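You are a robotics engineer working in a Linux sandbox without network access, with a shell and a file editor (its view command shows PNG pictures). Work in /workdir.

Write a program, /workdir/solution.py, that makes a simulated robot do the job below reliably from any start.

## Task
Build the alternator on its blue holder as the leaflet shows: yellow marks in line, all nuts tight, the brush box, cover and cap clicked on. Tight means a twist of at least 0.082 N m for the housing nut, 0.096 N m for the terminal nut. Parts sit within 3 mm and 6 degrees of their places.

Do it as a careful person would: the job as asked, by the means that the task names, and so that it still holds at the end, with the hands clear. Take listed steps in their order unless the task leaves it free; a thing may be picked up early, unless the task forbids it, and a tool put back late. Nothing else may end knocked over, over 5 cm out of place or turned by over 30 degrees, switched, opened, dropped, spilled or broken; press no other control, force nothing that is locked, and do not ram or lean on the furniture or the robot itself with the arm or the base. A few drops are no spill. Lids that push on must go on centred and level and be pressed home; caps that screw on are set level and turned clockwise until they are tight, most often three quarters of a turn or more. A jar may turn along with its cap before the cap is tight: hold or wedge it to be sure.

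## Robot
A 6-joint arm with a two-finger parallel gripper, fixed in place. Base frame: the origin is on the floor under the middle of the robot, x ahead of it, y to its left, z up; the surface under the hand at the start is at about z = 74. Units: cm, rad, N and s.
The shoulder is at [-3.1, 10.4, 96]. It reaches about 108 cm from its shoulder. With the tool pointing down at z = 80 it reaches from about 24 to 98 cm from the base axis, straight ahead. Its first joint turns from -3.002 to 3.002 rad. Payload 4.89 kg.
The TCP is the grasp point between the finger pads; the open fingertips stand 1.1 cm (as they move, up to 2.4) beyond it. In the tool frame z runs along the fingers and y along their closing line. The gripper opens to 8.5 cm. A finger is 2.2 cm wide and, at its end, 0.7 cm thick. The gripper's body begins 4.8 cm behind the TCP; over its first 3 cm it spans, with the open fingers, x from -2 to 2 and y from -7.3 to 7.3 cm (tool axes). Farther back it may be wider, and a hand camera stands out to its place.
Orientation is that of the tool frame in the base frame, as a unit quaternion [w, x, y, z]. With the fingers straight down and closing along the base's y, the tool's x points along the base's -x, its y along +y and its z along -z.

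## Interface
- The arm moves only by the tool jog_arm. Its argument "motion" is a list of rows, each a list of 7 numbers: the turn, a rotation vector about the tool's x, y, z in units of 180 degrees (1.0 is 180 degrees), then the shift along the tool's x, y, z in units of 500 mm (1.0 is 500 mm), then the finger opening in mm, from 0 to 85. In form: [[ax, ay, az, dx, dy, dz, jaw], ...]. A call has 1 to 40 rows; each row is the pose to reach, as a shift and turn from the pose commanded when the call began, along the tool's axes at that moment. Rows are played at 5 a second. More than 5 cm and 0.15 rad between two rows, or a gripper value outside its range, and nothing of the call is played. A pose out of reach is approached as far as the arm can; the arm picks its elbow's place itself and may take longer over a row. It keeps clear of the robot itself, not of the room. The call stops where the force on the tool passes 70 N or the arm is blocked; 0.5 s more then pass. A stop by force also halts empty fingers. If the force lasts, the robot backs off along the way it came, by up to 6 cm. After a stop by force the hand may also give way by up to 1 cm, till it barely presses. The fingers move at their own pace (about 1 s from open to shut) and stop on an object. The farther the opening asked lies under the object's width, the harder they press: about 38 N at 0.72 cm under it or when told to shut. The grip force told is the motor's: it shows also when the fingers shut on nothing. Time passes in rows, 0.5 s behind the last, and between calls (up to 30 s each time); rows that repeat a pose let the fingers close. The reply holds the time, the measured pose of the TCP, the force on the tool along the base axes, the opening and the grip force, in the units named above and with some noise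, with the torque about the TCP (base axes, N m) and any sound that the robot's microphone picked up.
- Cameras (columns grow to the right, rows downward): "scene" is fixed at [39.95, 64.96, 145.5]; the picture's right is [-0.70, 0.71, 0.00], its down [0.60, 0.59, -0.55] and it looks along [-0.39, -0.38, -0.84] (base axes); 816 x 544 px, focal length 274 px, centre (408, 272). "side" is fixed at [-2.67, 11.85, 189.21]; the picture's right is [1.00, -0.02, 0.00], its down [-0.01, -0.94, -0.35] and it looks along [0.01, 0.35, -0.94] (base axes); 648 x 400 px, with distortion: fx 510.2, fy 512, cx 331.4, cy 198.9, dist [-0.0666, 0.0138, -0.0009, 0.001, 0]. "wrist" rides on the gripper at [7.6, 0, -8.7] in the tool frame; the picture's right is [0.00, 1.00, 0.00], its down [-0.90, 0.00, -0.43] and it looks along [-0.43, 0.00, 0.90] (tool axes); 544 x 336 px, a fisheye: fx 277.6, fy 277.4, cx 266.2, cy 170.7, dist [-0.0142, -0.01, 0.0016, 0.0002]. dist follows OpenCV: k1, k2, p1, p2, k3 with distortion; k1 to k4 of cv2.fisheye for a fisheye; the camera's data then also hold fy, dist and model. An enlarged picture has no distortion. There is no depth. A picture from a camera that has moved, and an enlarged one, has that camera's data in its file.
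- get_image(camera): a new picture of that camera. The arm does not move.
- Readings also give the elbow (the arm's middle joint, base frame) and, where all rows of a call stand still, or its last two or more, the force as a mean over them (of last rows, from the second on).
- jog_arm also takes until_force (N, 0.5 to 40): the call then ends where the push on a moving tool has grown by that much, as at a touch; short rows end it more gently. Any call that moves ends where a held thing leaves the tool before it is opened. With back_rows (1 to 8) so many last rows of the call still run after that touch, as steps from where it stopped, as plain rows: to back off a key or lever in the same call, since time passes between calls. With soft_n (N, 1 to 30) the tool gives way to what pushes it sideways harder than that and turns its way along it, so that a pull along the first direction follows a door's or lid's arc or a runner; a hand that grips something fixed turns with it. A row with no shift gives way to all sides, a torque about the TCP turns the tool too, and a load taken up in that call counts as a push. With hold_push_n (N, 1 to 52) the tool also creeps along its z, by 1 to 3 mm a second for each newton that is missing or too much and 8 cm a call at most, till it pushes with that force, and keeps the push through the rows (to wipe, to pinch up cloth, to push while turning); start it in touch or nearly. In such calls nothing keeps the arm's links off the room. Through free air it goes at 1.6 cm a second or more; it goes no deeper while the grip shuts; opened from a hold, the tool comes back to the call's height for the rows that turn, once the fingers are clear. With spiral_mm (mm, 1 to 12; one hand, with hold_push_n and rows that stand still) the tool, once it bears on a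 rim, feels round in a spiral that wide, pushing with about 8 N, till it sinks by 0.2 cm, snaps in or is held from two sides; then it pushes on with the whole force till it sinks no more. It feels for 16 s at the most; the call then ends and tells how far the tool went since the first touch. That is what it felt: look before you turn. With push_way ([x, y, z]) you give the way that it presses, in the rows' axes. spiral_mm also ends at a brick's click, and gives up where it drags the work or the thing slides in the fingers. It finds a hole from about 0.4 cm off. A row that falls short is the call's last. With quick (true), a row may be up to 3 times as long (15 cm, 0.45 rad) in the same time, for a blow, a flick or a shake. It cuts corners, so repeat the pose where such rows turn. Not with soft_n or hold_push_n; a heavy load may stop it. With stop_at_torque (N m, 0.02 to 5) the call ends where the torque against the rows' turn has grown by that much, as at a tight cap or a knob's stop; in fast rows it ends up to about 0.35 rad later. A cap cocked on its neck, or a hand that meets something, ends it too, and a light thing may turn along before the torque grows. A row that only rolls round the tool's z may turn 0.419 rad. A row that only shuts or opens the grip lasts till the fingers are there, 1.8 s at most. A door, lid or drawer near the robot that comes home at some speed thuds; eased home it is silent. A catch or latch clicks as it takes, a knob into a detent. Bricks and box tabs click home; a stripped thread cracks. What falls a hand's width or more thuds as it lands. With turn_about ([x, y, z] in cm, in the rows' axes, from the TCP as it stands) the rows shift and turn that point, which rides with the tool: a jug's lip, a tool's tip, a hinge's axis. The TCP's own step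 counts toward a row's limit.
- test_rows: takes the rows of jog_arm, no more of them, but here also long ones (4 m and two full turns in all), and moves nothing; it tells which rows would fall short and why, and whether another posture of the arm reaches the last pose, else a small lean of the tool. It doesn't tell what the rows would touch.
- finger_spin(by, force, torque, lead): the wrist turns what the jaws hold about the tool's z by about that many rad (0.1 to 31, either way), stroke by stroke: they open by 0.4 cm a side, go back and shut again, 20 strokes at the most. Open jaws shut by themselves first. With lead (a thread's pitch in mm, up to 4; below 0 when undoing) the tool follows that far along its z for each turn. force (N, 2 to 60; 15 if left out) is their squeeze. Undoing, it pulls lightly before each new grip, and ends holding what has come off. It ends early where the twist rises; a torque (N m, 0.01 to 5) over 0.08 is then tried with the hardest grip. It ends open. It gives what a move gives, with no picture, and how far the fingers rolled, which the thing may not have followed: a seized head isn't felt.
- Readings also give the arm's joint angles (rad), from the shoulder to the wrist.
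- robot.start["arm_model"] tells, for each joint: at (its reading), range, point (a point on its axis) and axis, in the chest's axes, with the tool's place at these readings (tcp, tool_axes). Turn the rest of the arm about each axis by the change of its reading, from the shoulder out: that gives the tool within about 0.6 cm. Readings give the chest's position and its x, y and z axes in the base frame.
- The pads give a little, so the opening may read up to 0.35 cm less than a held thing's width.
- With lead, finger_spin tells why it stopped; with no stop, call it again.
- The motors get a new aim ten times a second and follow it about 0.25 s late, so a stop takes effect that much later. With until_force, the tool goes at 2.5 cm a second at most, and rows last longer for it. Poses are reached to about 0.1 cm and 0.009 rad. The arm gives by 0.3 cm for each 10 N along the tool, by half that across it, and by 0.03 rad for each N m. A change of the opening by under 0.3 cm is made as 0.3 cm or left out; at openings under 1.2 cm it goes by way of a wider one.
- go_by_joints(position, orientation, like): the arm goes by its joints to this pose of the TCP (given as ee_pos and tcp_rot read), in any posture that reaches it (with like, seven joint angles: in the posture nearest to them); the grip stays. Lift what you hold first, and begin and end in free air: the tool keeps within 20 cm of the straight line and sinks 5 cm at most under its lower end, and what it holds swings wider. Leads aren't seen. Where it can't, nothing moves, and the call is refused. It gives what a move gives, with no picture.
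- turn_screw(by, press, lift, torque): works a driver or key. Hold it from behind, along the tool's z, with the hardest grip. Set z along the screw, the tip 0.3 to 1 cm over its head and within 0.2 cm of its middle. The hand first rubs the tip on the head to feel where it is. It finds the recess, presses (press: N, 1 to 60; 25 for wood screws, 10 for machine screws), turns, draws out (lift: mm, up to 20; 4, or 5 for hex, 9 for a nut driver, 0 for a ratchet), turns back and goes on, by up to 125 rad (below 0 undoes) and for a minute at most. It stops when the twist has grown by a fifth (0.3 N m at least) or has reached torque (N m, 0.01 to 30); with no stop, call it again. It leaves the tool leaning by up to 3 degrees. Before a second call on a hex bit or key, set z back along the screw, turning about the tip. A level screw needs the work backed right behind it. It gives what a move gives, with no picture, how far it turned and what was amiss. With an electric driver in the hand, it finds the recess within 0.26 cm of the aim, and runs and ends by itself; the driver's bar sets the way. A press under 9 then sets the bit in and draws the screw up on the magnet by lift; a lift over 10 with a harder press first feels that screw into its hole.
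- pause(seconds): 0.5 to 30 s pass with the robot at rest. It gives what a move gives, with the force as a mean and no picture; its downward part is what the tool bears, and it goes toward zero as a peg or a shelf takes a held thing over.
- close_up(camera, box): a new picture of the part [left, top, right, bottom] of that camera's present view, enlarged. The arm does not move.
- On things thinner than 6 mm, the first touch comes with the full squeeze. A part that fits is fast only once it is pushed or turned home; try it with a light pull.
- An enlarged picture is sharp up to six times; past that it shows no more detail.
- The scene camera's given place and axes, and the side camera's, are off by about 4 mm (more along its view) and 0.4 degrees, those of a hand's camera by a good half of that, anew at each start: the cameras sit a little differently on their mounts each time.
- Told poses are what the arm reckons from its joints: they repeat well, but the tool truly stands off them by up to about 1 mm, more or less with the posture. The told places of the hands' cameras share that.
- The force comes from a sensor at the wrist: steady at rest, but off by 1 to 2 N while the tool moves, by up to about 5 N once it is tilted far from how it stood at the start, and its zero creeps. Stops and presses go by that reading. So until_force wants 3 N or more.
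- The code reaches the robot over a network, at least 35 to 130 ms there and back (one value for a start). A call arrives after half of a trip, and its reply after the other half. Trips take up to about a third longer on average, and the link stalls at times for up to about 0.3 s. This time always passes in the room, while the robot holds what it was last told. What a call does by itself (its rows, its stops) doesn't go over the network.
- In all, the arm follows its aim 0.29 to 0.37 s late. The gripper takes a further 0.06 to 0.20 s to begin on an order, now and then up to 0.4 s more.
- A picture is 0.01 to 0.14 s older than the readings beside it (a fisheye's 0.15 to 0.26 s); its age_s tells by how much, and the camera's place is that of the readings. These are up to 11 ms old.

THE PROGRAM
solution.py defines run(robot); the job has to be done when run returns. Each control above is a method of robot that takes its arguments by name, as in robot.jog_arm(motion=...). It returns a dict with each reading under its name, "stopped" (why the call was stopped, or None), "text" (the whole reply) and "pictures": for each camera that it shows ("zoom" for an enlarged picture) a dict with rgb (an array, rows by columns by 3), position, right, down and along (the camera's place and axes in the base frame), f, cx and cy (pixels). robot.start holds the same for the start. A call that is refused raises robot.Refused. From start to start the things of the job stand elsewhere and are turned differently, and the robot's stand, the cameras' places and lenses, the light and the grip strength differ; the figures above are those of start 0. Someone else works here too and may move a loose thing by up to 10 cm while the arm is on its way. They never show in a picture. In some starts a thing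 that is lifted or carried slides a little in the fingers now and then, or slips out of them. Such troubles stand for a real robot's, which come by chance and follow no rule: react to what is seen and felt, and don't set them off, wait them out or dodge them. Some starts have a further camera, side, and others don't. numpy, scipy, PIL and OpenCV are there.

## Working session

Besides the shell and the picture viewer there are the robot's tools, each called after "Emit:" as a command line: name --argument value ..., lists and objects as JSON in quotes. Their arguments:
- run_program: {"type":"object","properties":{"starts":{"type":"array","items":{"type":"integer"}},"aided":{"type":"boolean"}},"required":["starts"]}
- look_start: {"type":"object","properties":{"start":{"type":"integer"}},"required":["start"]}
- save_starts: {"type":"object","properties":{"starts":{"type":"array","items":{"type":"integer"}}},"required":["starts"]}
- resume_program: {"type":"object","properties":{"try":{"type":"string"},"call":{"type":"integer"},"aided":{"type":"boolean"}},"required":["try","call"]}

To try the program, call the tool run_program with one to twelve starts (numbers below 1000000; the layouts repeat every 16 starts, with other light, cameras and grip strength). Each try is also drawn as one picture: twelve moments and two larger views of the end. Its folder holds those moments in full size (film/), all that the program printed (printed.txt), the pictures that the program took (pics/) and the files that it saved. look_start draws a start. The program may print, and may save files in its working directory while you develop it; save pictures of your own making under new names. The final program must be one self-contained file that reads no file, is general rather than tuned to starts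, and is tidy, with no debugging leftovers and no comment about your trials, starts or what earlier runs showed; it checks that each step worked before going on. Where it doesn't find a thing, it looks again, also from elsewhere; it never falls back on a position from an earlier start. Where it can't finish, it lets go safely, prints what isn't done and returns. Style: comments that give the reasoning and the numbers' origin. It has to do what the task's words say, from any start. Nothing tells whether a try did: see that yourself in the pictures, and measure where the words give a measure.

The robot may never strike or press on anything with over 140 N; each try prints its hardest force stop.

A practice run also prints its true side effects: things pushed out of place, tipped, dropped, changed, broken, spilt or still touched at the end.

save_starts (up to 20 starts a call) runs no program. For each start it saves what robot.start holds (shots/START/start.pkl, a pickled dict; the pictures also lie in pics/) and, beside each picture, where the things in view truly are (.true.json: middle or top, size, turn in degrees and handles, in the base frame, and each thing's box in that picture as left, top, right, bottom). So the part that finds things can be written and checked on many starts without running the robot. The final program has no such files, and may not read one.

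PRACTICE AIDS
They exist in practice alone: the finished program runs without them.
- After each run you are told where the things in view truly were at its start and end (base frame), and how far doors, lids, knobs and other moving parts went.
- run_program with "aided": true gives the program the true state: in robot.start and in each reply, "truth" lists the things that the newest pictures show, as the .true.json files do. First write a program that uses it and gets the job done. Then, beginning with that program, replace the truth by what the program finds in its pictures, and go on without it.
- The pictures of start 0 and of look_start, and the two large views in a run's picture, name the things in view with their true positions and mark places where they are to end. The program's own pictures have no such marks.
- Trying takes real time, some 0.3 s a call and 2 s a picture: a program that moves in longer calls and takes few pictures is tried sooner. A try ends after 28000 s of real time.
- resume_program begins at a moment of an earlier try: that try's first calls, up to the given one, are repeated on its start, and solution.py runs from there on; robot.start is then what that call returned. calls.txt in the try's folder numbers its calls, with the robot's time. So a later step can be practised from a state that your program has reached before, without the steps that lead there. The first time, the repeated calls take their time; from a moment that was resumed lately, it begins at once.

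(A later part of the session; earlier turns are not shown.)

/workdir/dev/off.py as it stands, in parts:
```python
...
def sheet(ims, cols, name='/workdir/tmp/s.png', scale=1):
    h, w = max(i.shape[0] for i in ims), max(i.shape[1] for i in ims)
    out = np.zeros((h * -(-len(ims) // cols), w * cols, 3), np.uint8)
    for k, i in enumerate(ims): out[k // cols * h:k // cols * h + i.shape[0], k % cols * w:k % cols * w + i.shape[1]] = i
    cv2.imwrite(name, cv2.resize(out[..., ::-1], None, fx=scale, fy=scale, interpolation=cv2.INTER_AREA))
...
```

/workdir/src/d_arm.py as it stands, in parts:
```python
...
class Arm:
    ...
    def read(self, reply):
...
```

Emit:
run_program --starts '[108,109,110,111,112,113,114,115]'

```text
start 108: the program ran to its end; ended at 1317 s after 722 calls; force stops 0; side effects: none; picture: runs/040_start108/film.png
truly, at the start (base frame, cm): drive end housing middle [44.6, 23.7, 78.9], turned -3.0 degrees; large bearing middle [66.4, 7.5, 74.5], turned -110.0 degrees; wound stator middle [35.8, 78.4, 76.2], turned -154.0 degrees; small rotor middle [29.2, 57.4, 80.9], turned 112.0 degrees; small bearing middle [66.3, 19.6, 74.4], turned 119.0 degrees; bearing sleeve middle [78.8, 3.1, 74.5], turned -38.0 degrees; slip ring housing middle [34.3, 42.6, 79.0], turned 58.0 degrees; small rectifier middle [73.6, 32.4, 75.0], turned -90.0 degrees; blue regulator middle [63.6, 24.9, 75.0], turned -114.0 degrees; terminal bush middle [73.6, 1.2, 75.2], turned -155.0 degrees; housing nut middle [57.4, 49.7, 74.5], turned -144.0 degrees; housing nut middle [61.0, 46.1, 74.5], turned 67.0 degrees; housing nut middle [65.3, 14.2, 74.5], turned -90.0 degrees; housing nut middle [83.4, 30.4, 74.5], turned 65.0 degrees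; brush box middle [73.9, 15.6, 75.0], turned -168.0 degrees; end cover middle [91.9, 20.4, 76.3], turned 126.0 degrees
truly, at the end (base frame, cm): drive end housing middle [56.2, 38.1, 82.5], turned -45.0 degrees; large bearing middle [56.0, 38.3, 78.6], turned -82.0 degrees; wound stator middle [56.1, 38.3, 81.8], turned -151.0 degrees; small rotor middle [56.0, 38.3, 81.9], turned 84.0 degrees; small bearing middle [56.0, 38.3, 85.0], turned 149.0 degrees; bearing sleeve middle [56.1, 38.3, 85.0], turned 37.0 degrees; slip ring housing middle [56.1, 38.3, 87.5], turned -45.0 degrees; small rectifier middle [57.0, 39.2, 87.1], turned -45.0 degrees; blue regulator middle [53.5, 35.8, 87.1], turned -45.0 degrees; terminal bush middle [57.5, 35.0, 89.2], turned -117.0 degrees; housing nut middle [62.2, 38.3, 86.6], turned 51.0 degrees; housing nut middle [56.0, 44.4, 86.6], turned 63.0 degrees; housing nut middle [56.8, 32.2, 86.6], turned -68.0 degrees; housing nut middle [49.9, 39.0, 86.6], turned 133.0 degrees; brush box middle [55.6, 37.9, 88.2], turned -46.0 degrees; end cover middle [56.1, 38.3, 88.4], turned -45.0 degrees
Done: drive end housing.
Done: large bearing.
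Trying again: the fingers did not get the stator.
Trying again: the stator is not where it was.
Done: stator.
Done: rotor.
Done: small bearing.
Done: sleeve.
Done: slip ring housing.
Done: housing nut.
Done: regulator.
Done: rectifier.
Done: brush box.
Done: cover.
Done: bush.
Done: terminal nut.
Done: cap.
The alternator is built.

start 109: the program ran to its end; ended at 1485 s after 868 calls; force stops 0; side effects: none; picture: runs/040_start109/film.png
truly, at the start (base frame, cm): drive end housing middle [24.0, 65.4, 78.9], turned 85.0 degrees; large bearing middle [33.2, 42.7, 74.5], turned -147.0 degrees; wound stator middle [1.7, 69.9, 76.2], turned 108.0 degrees; small rotor middle [42.1, 49.3, 80.9], turned 137.0 degrees; small bearing middle [93.9, 41.7, 74.4], turned -98.0 degrees; bearing sleeve middle [26.9, 47.5, 74.5], turned 22.0 degrees; slip ring housing middle [37.4, 86.5, 79.0], turned 116.0 degrees; small rectifier middle [65.9, 42.7, 75.0], turned -154.0 degrees; blue regulator middle [49.8, 16.4, 75.0], turned -3.0 degrees; terminal bush middle [52.9, 34.3, 75.2], turned -63.0 degrees; housing nut middle [56.5, 62.3, 74.5], turned 158.0 degrees; housing nut middle [76.6, 21.0, 74.5], turned 153.0 degrees; housing nut middle [56.8, 45.2, 74.5], turned 142.0 degrees; housing nut middle [58.6, 27.2, 74.5], turned 61.0 degrees; brush box middle [47.7, 37.4, 75.0], turned 97.0 degrees; end cover middle [80.1, 38.8, 76.3], turned -62.0 degrees
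truly, at the end (base frame, cm): drive end housing middle [49.1, 52.3, 82.5], turned -45.0 degrees; large bearing middle [48.9, 52.5, 78.6], turned -144.0 degrees; wound stator middle [48.9, 52.5, 81.8], turned 65.0 degrees; small rotor middle [48.9, 52.5, 81.9], turned 150.0 degrees; small bearing middle [48.9, 52.5, 85.0], turned -41.0 degrees; bearing sleeve middle [48.9, 52.5, 85.0], turned 8.0 degrees; slip ring housing middle [49.0, 52.5, 87.5], turned -45.0 degrees; small rectifier middle [49.8, 53.4, 87.1], turned -45.0 degrees; blue regulator middle [46.3, 50.0, 87.1], turned -45.0 degrees; terminal bush middle [50.3, 49.2, 89.2], turned -41.0 degrees; housing nut middle [42.8, 53.2, 86.6], turned -81.0 degrees; housing nut middle [49.7, 46.4, 86.6], turned 171.0 degrees; housing nut middle [55.1, 52.5, 86.6], turned -84.0 degrees; brush box middle [48.5, 52.0, 88.2], turned -45.0 degrees; end cover middle [49.0, 52.5, 88.4], turned -45.0 degrees; terminal nut middle [50.3, 49.2, 90.9], turned 15.0 degrees
Trying again: the rotor is not where it was.
Trying again: the drive end housing stopped 1.1 cm short of its seat.
Done: drive end housing.
Done: large bearing.
Done: stator.
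Done: rotor.
Done: small bearing.
Done: sleeve.
Done: slip ring housing.
Done: housing nut.
Done: regulator.
Done: rectifier.
Done: brush box.
Done: cover.
Done: bush.
Done: terminal nut.
Done: cap.
The alternator is built.

start 110: the program ran to its end; ended at 1440 s after 744 calls; force stops 0; side effects: none; picture: runs/040_start110/film.png
truly, at the start (base frame, cm): drive end housing middle [41.7, 25.0, 78.9], turned -132.0 degrees; large bearing middle [69.2, 49.5, 74.5], turned 97.0 degrees; wound stator middle [42.2, 72.9, 76.2], turned -18.0 degrees; small rotor middle [54.2, 53.0, 80.9], turned 179.0 degrees; small bearing middle [56.1, 5.6, 74.4], turned -137.0 degrees; bearing sleeve middle [54.3, 11.1, 74.5], turned -30.0 degrees; slip ring housing middle [37.8, 43.7, 79.0], turned -158.0 degrees; small rectifier middle [70.9, 24.4, 75.0], turned -115.0 degrees; blue regulator middle [79.7, 11.7, 75.0], turned 74.0 degrees; terminal bush middle [92.7, 38.7, 75.2], turned 143.0 degrees; housing nut middle [47.8, 39.1, 74.5], turned 89.0 degrees; housing nut middle [68.5, -1.4, 74.5], turned 141.0 degrees; housing nut middle [72.4, 7.6, 74.5], turned 91.0 degrees; housing nut middle [54.1, 28.4, 74.5], turned -99.0 degrees; brush box middle [86.5, 13.9, 75.0], turned 75.0 degrees; end cover middle [102.3, 28.5, 76.3], turned 140.0 degrees
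truly, at the end (base frame, cm): drive end housing middle [59.7, 41.6, 82.5], turned -45.0 degrees; large bearing middle [59.6, 41.9, 78.6], turned 113.0 degrees; wound stator middle [59.5, 41.8, 81.8], turned -48.0 degrees; small rotor middle [59.6, 41.9, 81.9], turned 177.0 degrees; small bearing middle [59.5, 41.9, 85.0], turned -61.0 degrees; bearing sleeve middle [59.6, 41.8, 85.0], turned 2.0 degrees; slip ring housing middle [59.6, 41.8, 87.5], turned -45.0 degrees; small rectifier middle [60.5, 42.7, 87.1], turned -45.0 degrees; blue regulator middle [57.0, 39.3, 87.1], turned 135.0 degrees; terminal bush middle [61.0, 38.5, 89.2], turned 148.0 degrees; housing nut middle [65.7, 41.8, 86.6], turned -130.0 degrees; housing nut middle [60.2, 35.7, 86.6], turned 176.0 degrees; housing nut middle [59.5, 48.0, 86.6], turned -168.0 degrees; housing nut middle [53.4, 42.6, 86.6], turned 18.0 degrees; brush box middle [59.1, 41.3, 88.2], turned -44.0 degrees; end cover middle [59.6, 41.8, 88.4], turned -45.0 degrees
Done: drive end housing.
Done: large bearing.
Done: stator.
Done: rotor.
Done: small bearing.
Done: sleeve.
Done: slip ring housing.
Done: housing nut.
Done: regulator.
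Done: rectifier.
Done: brush box.
Done: cover.
Done: bush.
Done: terminal nut.
Done: cap.
The alternator is built.

start 111: the program ran to its end; ended at 1628 s after 891 calls; force stops 0; side effects: none; picture: runs/040_start111/film.png
truly, at the start (base frame, cm): drive end housing middle [36.4, 42.1, 78.9], turned -46.0 degrees; large bearing middle [46.1, 8.1, 74.5], turned -145.0 degrees; wound stator middle [19.0, 71.6, 76.2], turned 81.0 degrees; small rotor middle [20.4, 48.3, 80.9], turned 77.0 degrees; small bearing middle [50.6, 28.3, 74.4], turned -115.0 degrees; bearing sleeve middle [62.1, 41.3, 74.5], turned -43.0 degrees; slip ring housing middle [34.9, 84.8, 79.0], turned 13.0 degrees; small rectifier middle [40.6, 17.8, 75.0], turned 174.0 degrees; blue regulator middle [70.6, 12.1, 75.0], turned -83.0 degrees; terminal bush middle [59.6, -1.1, 75.2], turned -19.0 degrees; housing nut middle [67.4, 42.8, 74.5], turned 123.0 degrees; housing nut middle [56.3, 50.4, 74.5], turned 118.0 degrees; housing nut middle [68.0, 28.9, 74.5], turned -6.0 degrees; housing nut middle [68.5, 18.9, 74.5], turned -54.0 degrees; brush box middle [86.0, 54.5, 75.0], turned 13.0 degrees; end cover middle [78.7, 28.1, 76.3], turned -49.0 degrees
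truly, at the end (base frame, cm): drive end housing middle [45.6, 48.7, 82.5], turned -45.0 degrees; large bearing middle [45.4, 48.9, 78.6], turned -97.0 degrees; wound stator middle [45.4, 48.9, 81.8], turned 50.0 degrees; small rotor middle [45.4, 48.9, 81.9], turned 66.0 degrees; small bearing middle [45.4, 48.9, 85.0], turned -92.0 degrees; bearing sleeve middle [45.4, 48.9, 85.0], turned -27.0 degrees; slip ring housing middle [45.4, 48.9, 87.5], turned -45.0 degrees; small rectifier middle [46.3, 49.8, 87.1], turned -45.0 degrees; blue regulator middle [42.8, 46.4, 87.1], turned -45.0 degrees; terminal bush middle [46.8, 45.5, 89.2], turned 34.0 degrees; housing nut middle [39.3, 49.6, 86.6], turned -152.0 degrees; housing nut middle [51.5, 48.9, 86.6], turned -23.0 degrees; housing nut middle [45.4, 55.0, 86.6], turned -100.0 degrees; housing nut middle [46.1, 42.8, 86.6], turned -72.0 degrees; brush box middle [44.9, 48.4, 88.2], turned -45.0 degrees; end cover middle [45.4, 48.9, 88.4], turned -45.0 degrees
Done: drive end housing.
Done: large bearing.
Done: stator.
Done: rotor.
Done: small bearing.
Done: sleeve.
Done: slip ring housing.
Trying again: the fingers did not get the housing nut.
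Trying again: the housing nut is not where it was.
Done: housing nut.
Done: regulator.
Done: rectifier.
Done: brush box.
Done: cover.
Done: bush.
Done: terminal nut.
Done: cap.
The alternator is built.

start 112: the program ran to its end; ended at 1415 s after 810 calls; force stops 0; side effects: none; picture: runs/040_start112/film.png
truly, at the start (base frame, cm): drive end housing middle [1.6, 38.5, 78.9], turned 67.0 degrees; large bearing middle [8.3, 68.2, 74.5], turned 77.0 degrees; wound stator middle [-17.7, 52.4, 76.2], turned 0.0 degrees; small rotor middle [-31.0, 52.9, 80.9], turned -44.0 degrees; small bearing middle [33.8, 35.9, 74.4], turned 52.0 degrees; bearing sleeve middle [-11.9, 36.3, 74.5], turned 49.0 degrees; slip ring housing middle [-37.2, 73.3, 79.0], turned -137.0 degrees; small rectifier middle [28.1, 54.9, 75.0], turned -149.0 degrees; blue regulator middle [15.6, 44.1, 75.0], turned 48.0 degrees; terminal bush middle [12.7, 58.7, 75.2], turned -32.0 degrees; housing nut middle [17.0, 33.1, 74.5], turned 56.0 degrees; housing nut middle [15.8, 50.9, 74.5], turned 43.0 degrees; housing nut middle [35.4, 74.1, 74.5], turned -45.0 degrees; housing nut middle [25.9, 47.2, 74.5], turned -178.0 degrees; brush box middle [37.9, 61.5, 75.0], turned -144.0 degrees; end cover middle [32.4, 83.1, 76.3], turned 171.0 degrees
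truly, at the end (base frame, cm): drive end housing middle [2.8, 56.7, 82.5], turned 0.0 degrees; large bearing middle [2.6, 56.8, 78.6], turned 47.0 degrees; wound stator middle [2.6, 56.8, 81.8], turned -16.0 degrees; small rotor middle [2.5, 56.7, 81.9], turned -74.0 degrees; small bearing middle [2.5, 56.8, 85.0], turned 97.0 degrees; bearing sleeve middle [2.6, 56.8, 85.0], turned 35.0 degrees; slip ring housing middle [2.5, 56.8, 87.5], turned 0.0 degrees; small rectifier middle [2.6, 58.0, 87.1], turned 0.0 degrees; blue regulator middle [2.5, 53.2, 87.1], turned 0.0 degrees; terminal bush middle [5.9, 55.5, 89.2], turned -32.0 degrees; housing nut middle [-1.8, 61.1, 86.6], turned 123.0 degrees; housing nut middle [6.9, 61.1, 86.6], turned 146.0 degrees; housing nut middle [7.4, 52.9, 86.6], turned -26.0 degrees; housing nut middle [-2.3, 52.9, 86.6], turned -51.0 degrees; brush box middle [2.5, 56.1, 88.2], turned -1.0 degrees; end cover middle [2.5, 56.8, 88.4], turned 0.0 degrees
Done: drive end housing.
Done: large bearing.
Done: stator.
Done: rotor.
Done: small bearing.
Done: sleeve.
Done: slip ring housing.
Done: housing nut.
Done: regulator.
Done: rectifier.
Done: brush box.
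Done: cover.
Done: bush.
Done: terminal nut.
Done: cap.
The alternator is built.

start 113: the program ran to its end; ended at 1355 s after 741 calls; force stops 0; side effects: none; picture: runs/040_start113/film.png
truly, at the start (base frame, cm): drive end housing middle [26.1, 37.8, 78.9], turned -61.0 degrees; large bearing middle [77.8, 34.5, 74.5], turned 165.0 degrees; wound stator middle [26.2, 65.4, 76.2], turned -69.0 degrees; small rotor middle [41.7, 55.2, 80.9], turned -100.0 degrees; small bearing middle [46.7, 13.6, 74.4], turned 80.0 degrees; bearing sleeve middle [35.5, 44.7, 74.5], turned 162.0 degrees; slip ring housing middle [2.7, 60.9, 79.0], turned -108.0 degrees; small rectifier middle [65.0, 36.6, 75.0], turned 162.0 degrees; blue regulator middle [52.9, 57.1, 75.0], turned -38.0 degrees; terminal bush middle [60.9, 19.6, 75.2], turned -132.0 degrees; housing nut middle [60.1, 25.6, 74.5], turned 150.0 degrees; housing nut middle [89.8, 18.7, 74.5], turned -126.0 degrees; housing nut middle [33.8, 29.0, 74.5], turned 71.0 degrees; housing nut middle [66.9, 26.5, 74.5], turned -65.0 degrees; brush box middle [46.8, 33.3, 75.0], turned 112.0 degrees; end cover middle [75.9, 17.7, 76.3], turned 38.0 degrees
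truly, at the end (base frame, cm): drive end housing middle [49.1, 45.2, 82.5], turned -45.0 degrees; large bearing middle [48.9, 45.3, 78.6], turned -165.0 degrees; wound stator middle [48.9, 45.4, 81.8], turned -98.0 degrees; small rotor middle [48.9, 45.3, 81.9], turned -91.0 degrees; small bearing middle [48.9, 45.4, 85.0], turned 139.0 degrees; bearing sleeve middle [49.0, 45.3, 85.0], turned 161.0 degrees; slip ring housing middle [49.0, 45.4, 87.5], turned -46.0 degrees; small rectifier middle [49.8, 46.3, 87.1], turned -45.0 degrees; blue regulator middle [46.3, 42.9, 87.1], turned -46.0 degrees; terminal bush middle [50.3, 42.1, 89.2], turned -110.0 degrees; housing nut middle [55.1, 45.3, 86.6], turned 38.0 degrees; housing nut middle [49.7, 39.3, 86.6], turned -72.0 degrees; housing nut middle [48.9, 51.5, 86.6], turned 86.0 degrees; housing nut middle [42.8, 46.1, 86.6], turned 95.0 degrees; brush box middle [48.5, 44.9, 88.2], turned -44.0 degrees; end cover middle [49.0, 45.4, 88.4], turned -45.0 degrees
Done: drive end housing.
Done: large bearing.
Done: stator.
Done: rotor.
Done: small bearing.
Done: sleeve.
Done: slip ring housing.
Done: housing nut.
Done: regulator.
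Done: rectifier.
Done: brush box.
Done: cover.
Done: bush.
Done: terminal nut.
Done: cap.
The alternator is built.

start 114: the program ran to its end; ended at 1375 s after 774 calls; force stops 0; side effects: none; picture: runs/040_start114/film.png
truly, at the start (base frame, cm): drive end housing middle [59.1, 10.2, 78.9], turned -90.0 degrees; large bearing middle [40.2, -21.8, 74.5], turned -29.0 degrees; wound stator middle [40.2, 26.9, 76.2], turned 24.0 degrees; small rotor middle [35.2, 8.5, 80.9], turned -75.0 degrees; small bearing middle [39.8, -55.0, 74.4], turned -4.0 degrees; bearing sleeve middle [43.7, -49.7, 74.5], turned -14.0 degrees; slip ring housing middle [65.0, 29.8, 79.0], turned -23.0 degrees; small rectifier middle [47.5, -10.3, 75.0], turned 33.0 degrees; blue regulator middle [54.6, -32.5, 75.0], turned 150.0 degrees; terminal bush middle [61.6, -47.3, 75.2], turned -161.0 degrees; housing nut middle [58.2, -42.2, 74.5], turned -150.0 degrees; housing nut middle [49.2, -18.4, 74.5], turned -175.0 degrees; housing nut middle [50.1, -37.3, 74.5], turned -168.0 degrees; housing nut middle [63.3, -34.5, 74.5], turned -102.0 degrees; brush box middle [46.0, -28.4, 75.0], turned 123.0 degrees; end cover middle [78.6, -41.2, 76.3], turned -96.0 degrees
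truly, at the end (base frame, cm): drive end housing middle [61.7, -12.8, 82.5], turned -90.0 degrees; large bearing middle [61.7, -12.6, 78.6], turned -30.0 degrees; wound stator middle [61.7, -12.6, 81.8], turned -21.0 degrees; small rotor middle [61.7, -12.6, 81.9], turned -90.0 degrees; small bearing middle [61.7, -12.6, 85.0], turned 40.0 degrees; bearing sleeve middle [61.7, -12.5, 85.0], turned 31.0 degrees; slip ring housing middle [61.8, -12.5, 87.5], turned -90.0 degrees; small rectifier middle [63.0, -12.6, 87.1], turned -89.0 degrees; blue regulator middle [58.1, -12.6, 87.1], turned 90.0 degrees; terminal bush middle [60.5, -15.8, 89.2], turned -139.0 degrees; housing nut middle [57.9, -17.4, 86.6], turned -170.0 degrees; housing nut middle [66.1, -16.9, 86.6], turned 1.0 degrees; housing nut middle [57.9, -7.7, 86.6], turned 24.0 degrees; brush box middle [61.1, -12.5, 88.2], turned -90.0 degrees; end cover middle [61.8, -12.5, 88.4], turned -89.0 degrees; terminal nut middle [60.4, -15.9, 90.9], turned -48.0 degrees
Done: drive end housing.
Trying again: the fingers did not get the large bearing.
Trying again: the large bearing is not where it was.
Done: large bearing.
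Done: stator.
Done: rotor.
Done: small bearing.
Done: sleeve.
Done: slip ring housing.
Done: housing nut.
Done: regulator.
Done: rectifier.
Done: brush box.
Done: cover.
Done: bush.
Done: terminal nut.
Done: cap.
The alternator is built.

start 115: the program ran to its end; ended at 1430 s after 848 calls; force stops 0; side effects: none; picture: runs/040_start115/film.png
truly, at the start (base frame, cm): drive end housing middle [41.0, 7.2, 78.9], turned -125.0 degrees; large bearing middle [58.8, 15.8, 74.5], turned 174.0 degrees; wound stator middle [42.8, 42.3, 76.2], turned 11.0 degrees; small rotor middle [69.2, 11.8, 81.2], turned -123.0 degrees; small bearing middle [73.4, -32.1, 74.4], turned 82.0 degrees; bearing sleeve middle [71.3, 2.2, 74.5], turned 101.0 degrees; slip ring housing middle [59.5, 34.9, 79.0], turned 64.0 degrees; small rectifier middle [67.5, -24.1, 75.0], turned -11.0 degrees; blue regulator middle [53.5, -35.2, 75.0], turned -155.0 degrees; terminal bush middle [54.5, -26.8, 75.2], turned -178.0 degrees; housing nut middle [35.1, -35.4, 74.5], turned -178.0 degrees; housing nut middle [71.3, -5.0, 74.5], turned 150.0 degrees; housing nut middle [63.7, -15.7, 74.5], turned -74.0 degrees; housing nut middle [43.2, -31.9, 74.5], turned 28.0 degrees; brush box middle [60.8, -35.2, 75.0], turned 156.0 degrees; end cover middle [75.3, -44.2, 76.3], turned -15.0 degrees
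truly, at the end (base frame, cm): drive end housing middle [61.7, -2.8, 82.5], turned -90.0 degrees; large bearing middle [61.7, -2.5, 78.6], turned 142.0 degrees; wound stator middle [61.7, -2.5, 81.8], turned -6.0 degrees; small rotor middle [61.7, -2.5, 81.9], turned -135.0 degrees; small bearing middle [61.7, -2.5, 85.0], turned 97.0 degrees; bearing sleeve middle [61.7, -2.5, 85.0], turned 106.0 degrees; slip ring housing middle [61.8, -2.5, 87.5], turned -90.0 degrees; small rectifier middle [63.0, -2.5, 87.1], turned -90.0 degrees; blue regulator middle [58.2, -2.5, 87.1], turned -89.0 degrees; terminal bush middle [60.4, -5.9, 89.2], turned -155.0 degrees; housing nut middle [57.9, -7.3, 86.6], turned -170.0 degrees; housing nut middle [57.9, 2.4, 86.6], turned -71.0 degrees; housing nut middle [66.1, -6.9, 86.6], turned -91.0 degrees; housing nut middle [66.1, 1.8, 86.6], turned -30.0 degrees; brush box middle [61.1, -2.5, 88.2], turned -90.0 degrees; end cover middle [61.8, -2.5, 88.4], turned -89.0 degrees
Done: drive end housing.
Done: large bearing.
Trying again: the arm did not get through: stopped in row 6: the held thing left the tool; the commanded pose is now the measured one.
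Done: stator.
Done: rotor.
Done: small bearing.
Done: sleeve.
Done: slip ring housing.
Done: housing nut.
Done: regulator.
Done: rectifier.
Done: brush box.
Done: cover.
Done: bush.
Trying again: the fingers lost the terminal nut.
Done: terminal nut.
Done: cap.
The alternator is built.
```

```bash
cd /workdir; ls runs/040_start115; ls runs/040_start115/pics | tail -32 | grep png | tr '\n' ' '; tail -130 runs/040_start115/calls.txt | awk '{printf "%s:%s:%s ", $1,$2,substr($4,1,3)}'; echo; head -150 runs/040_start109/calls.txt | tail -110 | awk '{printf "%s:%s:%s ", $1,$2,substr($4,1,3)}'; ls runs/040_start109/pics | head -100 | grep png | tr '\n' ' '
```

```text
calls.txt
film
film.png
pics
printed.txt
solution.py
805_zoom.png 808_zoom.png 813_zoom.png 818_zoom.png 824_zoom.png 826_zoom.png 855_zoom.png 858_zoom.png 874_zoom.png 877_zoom.png 882_zoom.png 887_zoom.png 892_zoom.png 894_zoom.png 903_zoom.png 906_zoom.png 719:1214.8:jog 720:1216.1:jog 721:1218.4:jog 722:1219.4:pau 723:1219.5:clo 724:1221.4:jog 725:1222.4:pau 726:1222.5:clo 727:1226.2:jog 728:1227.3:pau 729:1227.3:clo 730:1229.9:jog 731:1232.2:jog 732:1234.3:jog 733:1234.3:clo 734:1236.0:jog 735:1239.1:jog 736:1240.2:pau 737:1240.2:clo 738:1241.3:jog 739:1241.3:clo 740:1242.7:jog 741:1247.1:jog 742:1248.6:jog 743:1249.8:jog 744:1252.1:jog 745:1253.2:pau 746:1253.2:clo 747:1255.1:jog 748:1256.2:pau 749:1256.3:clo 750:1256.4:tes 751:1256.4:tes 752:1259.9:jog 753:1261.0:pau 754:1261.0:clo 755:1261.1:tes 756:1263.6:jog 757:1265.5:jog 758:1266.9:jog 759:1267.0:clo 760:1268.5:jog 761:1268.6:tes 762:1277.3:jog 763:1278.1:jog 764:1279.2:pau 765:1279.2:clo 766:1280.3:jog 767:1280.4:clo 768:1281.7:jog 769:1284.1:jog 770:1287.9:jog 771:1293.6:jog 772:1297.8:jog 773:1303.4:jog 774:1305.0:pau 775:1307.3:jog 776:1308.6:jog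 777:1310.3:jog 778:1312.4:jog 779:1314.5:jog 780:1318.6:jog 781:1323.7:jog 782:1327.0:jog 783:1332.1:jog 784:1335.3:jog 785:1340.4:jog 786:1343.7:jog 787:1348.8:jog 788:1352.1:jog 789:1358.0:jog 790:1359.4:jog 791:1360.7:jog 792:1362.0:jog 793:1364.3:jog 794:1365.3:pau 795:1365.4:clo 796:1367.3:jog 797:1368.3:pau 798:1368.4:clo 799:1372.5:jog 800:1375.0:jog 801:1376.0:pau 802:1377.1:pau 803:1378.1:pau 804:1379.6:jog 805:1380.5:jog 806:1381.4:jog 807:1382.3:jog 808:1383.1:jog 809:1384.4:jog 810:1385.7:jog 811:1388.0:jog 812:1389.0:pau 813:1389.1:clo 814:1391.0:jog 815:1392.0:pau 816:1392.1:clo 817:1392.2:tes 818:1392.2:tes 819:1395.3:jog 820:1396.4:pau 821:1396.4:clo 822:1396.5:tes 823:1399.2:jog 824:1401.5:jog 825:1403.2:jog 826:1403.2:clo 827:1404.9:jog 828:1405.0:tes 829:1408.3:jog 830:1409.3:pau 831:1409.4:clo 832:1410.5:jog 833:1410.5:clo 834:1412.0:jog 835:1414.0:jog 836:1416.3:jog 837:1417.2:jog 838:1418.9:jog 839:1420.2:jog 840:1422.7:jog 841:1423.7:pau 842:1423.8:clo 843:1425.7:jog 844:1426.7:pau 845:1426.8:clo 846:1427.9:jog 847:1428.8:jog 848:1429.8:jog 
41:73.8:clo 42:75.5:jog 43:76.5:pau 44:76.6:clo 45:79.5:pau 46:80.6:jog 47:81.4:jog 48:84.9:jog 49:84.9:clo 50:85.0:clo 51:86.1:tes 52:86.1:tes 53:89.8:jog 54:90.8:pau 55:90.9:clo 56:91.2:tes 57:92.8:jog 58:93.9:pau 59:93.9:clo 60:95.5:tes 61:98.0:jog 62:100.2:jog 63:101.7:jog 64:103.3:jog 65:103.4:clo 66:106.4:jog 67:107.5:pau 68:107.5:clo 69:109.0:jog 70:111.7:jog 71:113.1:jog 72:114.6:jog 73:114.9:tes 74:115.0:tes 75:119.6:jog 76:120.7:pau 77:120.7:clo 78:124.0:jog 79:125.8:jog 80:127.3:jog 81:127.3:clo 82:128.8:jog 83:132.3:jog 84:133.3:pau 85:133.4:clo 86:134.5:jog 87:137.3:jog 88:138.8:jog 89:139.8:jog 90:140.0:tes 91:140.1:tes 92:144.5:jog 93:145.6:pau 94:145.6:clo 95:145.8:tes 96:147.5:jog 97:151.5:jog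 98:153.2:jog 99:153.2:clo 100:155.3:jog 101:155.4:tes 102:159.2:jog 103:160.3:pau 104:160.3:clo 105:161.6:jog 106:164.2:jog 107:165.4:jog 108:166.5:jog 109:166.7:tes 110:166.8:tes 111:172.2:jog 112:173.3:pau 113:173.4:clo 114:173.7:tes 115:175.9:jog 116:178.0:jog 117:179.4:jog 118:181.4:jog 119:181.5:clo 120:183.2:jog 121:183.2:tes 122:187.1:jog 123:188.2:pau 124:188.2:clo 125:189.3:jog 126:192.1:jog 127:193.3:jog 128:194.5:jog 129:194.7:tes 130:194.7:tes 131:201.2:jog 132:202.2:pau 133:202.3:clo 134:205.3:jog 135:208.6:jog 136:210.6:jog 137:210.7:clo 138:212.5:jog 139:217.0:jog 140:218.1:pau 141:218.1:clo 142:219.4:jog 143:221.1:jog 144:221.2:clo 145:226.1:jog 146:227.2:jog 147:228.8:pau 148:229.8:jog 149:233.5:jog 150:234.5:pau 000_scene.png 000_side.png 000_wrist.png 003_zoom.png 006_zoom.png 007_zoom.png 009_zoom.png 010_zoom.png 013_zoom.png 014_zoom.png 016_zoom.png 017_zoom.png 020_zoom.png 021_zoom.png 024_zoom.png 025_zoom.png 031_zoom.png 035_zoom.png 039_zoom.png 043_zoom.png 051_zoom.png 054_zoom.png 061_zoom.png 062_zoom.png 068_zoom.png 072_zoom.png 080_zoom.png 083_zoom.png 094_zoom.png 099_zoom.png 104_zoom.png 114_zoom.png 120_zoom.png 126_zoom.png 137_zoom.png 143_zoom.png 149_zoom.png 159_zoom.png 164_zoom.png 169_zoom.png 172_zoom.png 180_zoom.png 190_zoom.png 194_zoom.png 199_zoom.png 207_zoom.png 210_zoom.png 215_zoom.png 221_zoom.png 226_zoom.png 
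```

```bash
cd /workdir; ls runs/040_start109/pics | grep png | sed -n 50,60p | tr '\n' ' '; python3 - <<'E'
exec(open('/workdir/dev/off.py').read())
fs=sorted(glob.glob('runs/040_start109/pics/*_zoom.png'))
import re
calls=[int(l.split()[0]) for l in open('runs/040_start109/calls.txt') if 'close_up' in l]
ims=[cv2.resize(cv2.imread(f)[...,::-1],(420,420)) for f,c in zip(fs,calls) if c in (133,137,141,144,151,152,153,154)]
print([(f[-12:],c) for f,c in zip(fs,calls) if 130<c<160])
sheet(ims[:4],4)
E
```

```text
226_zoom.png 239_zoom.png 242_zoom.png 246_zoom.png 250_zoom.png 254_zoom.png 262_zoom.png 265_zoom.png 271_zoom.png 276_zoom.png 281_zoom.png [('159_zoom.png', 133), ('164_zoom.png', 137), ('169_zoom.png', 141), ('172_zoom.png', 144), ('180_zoom.png', 151)]
```

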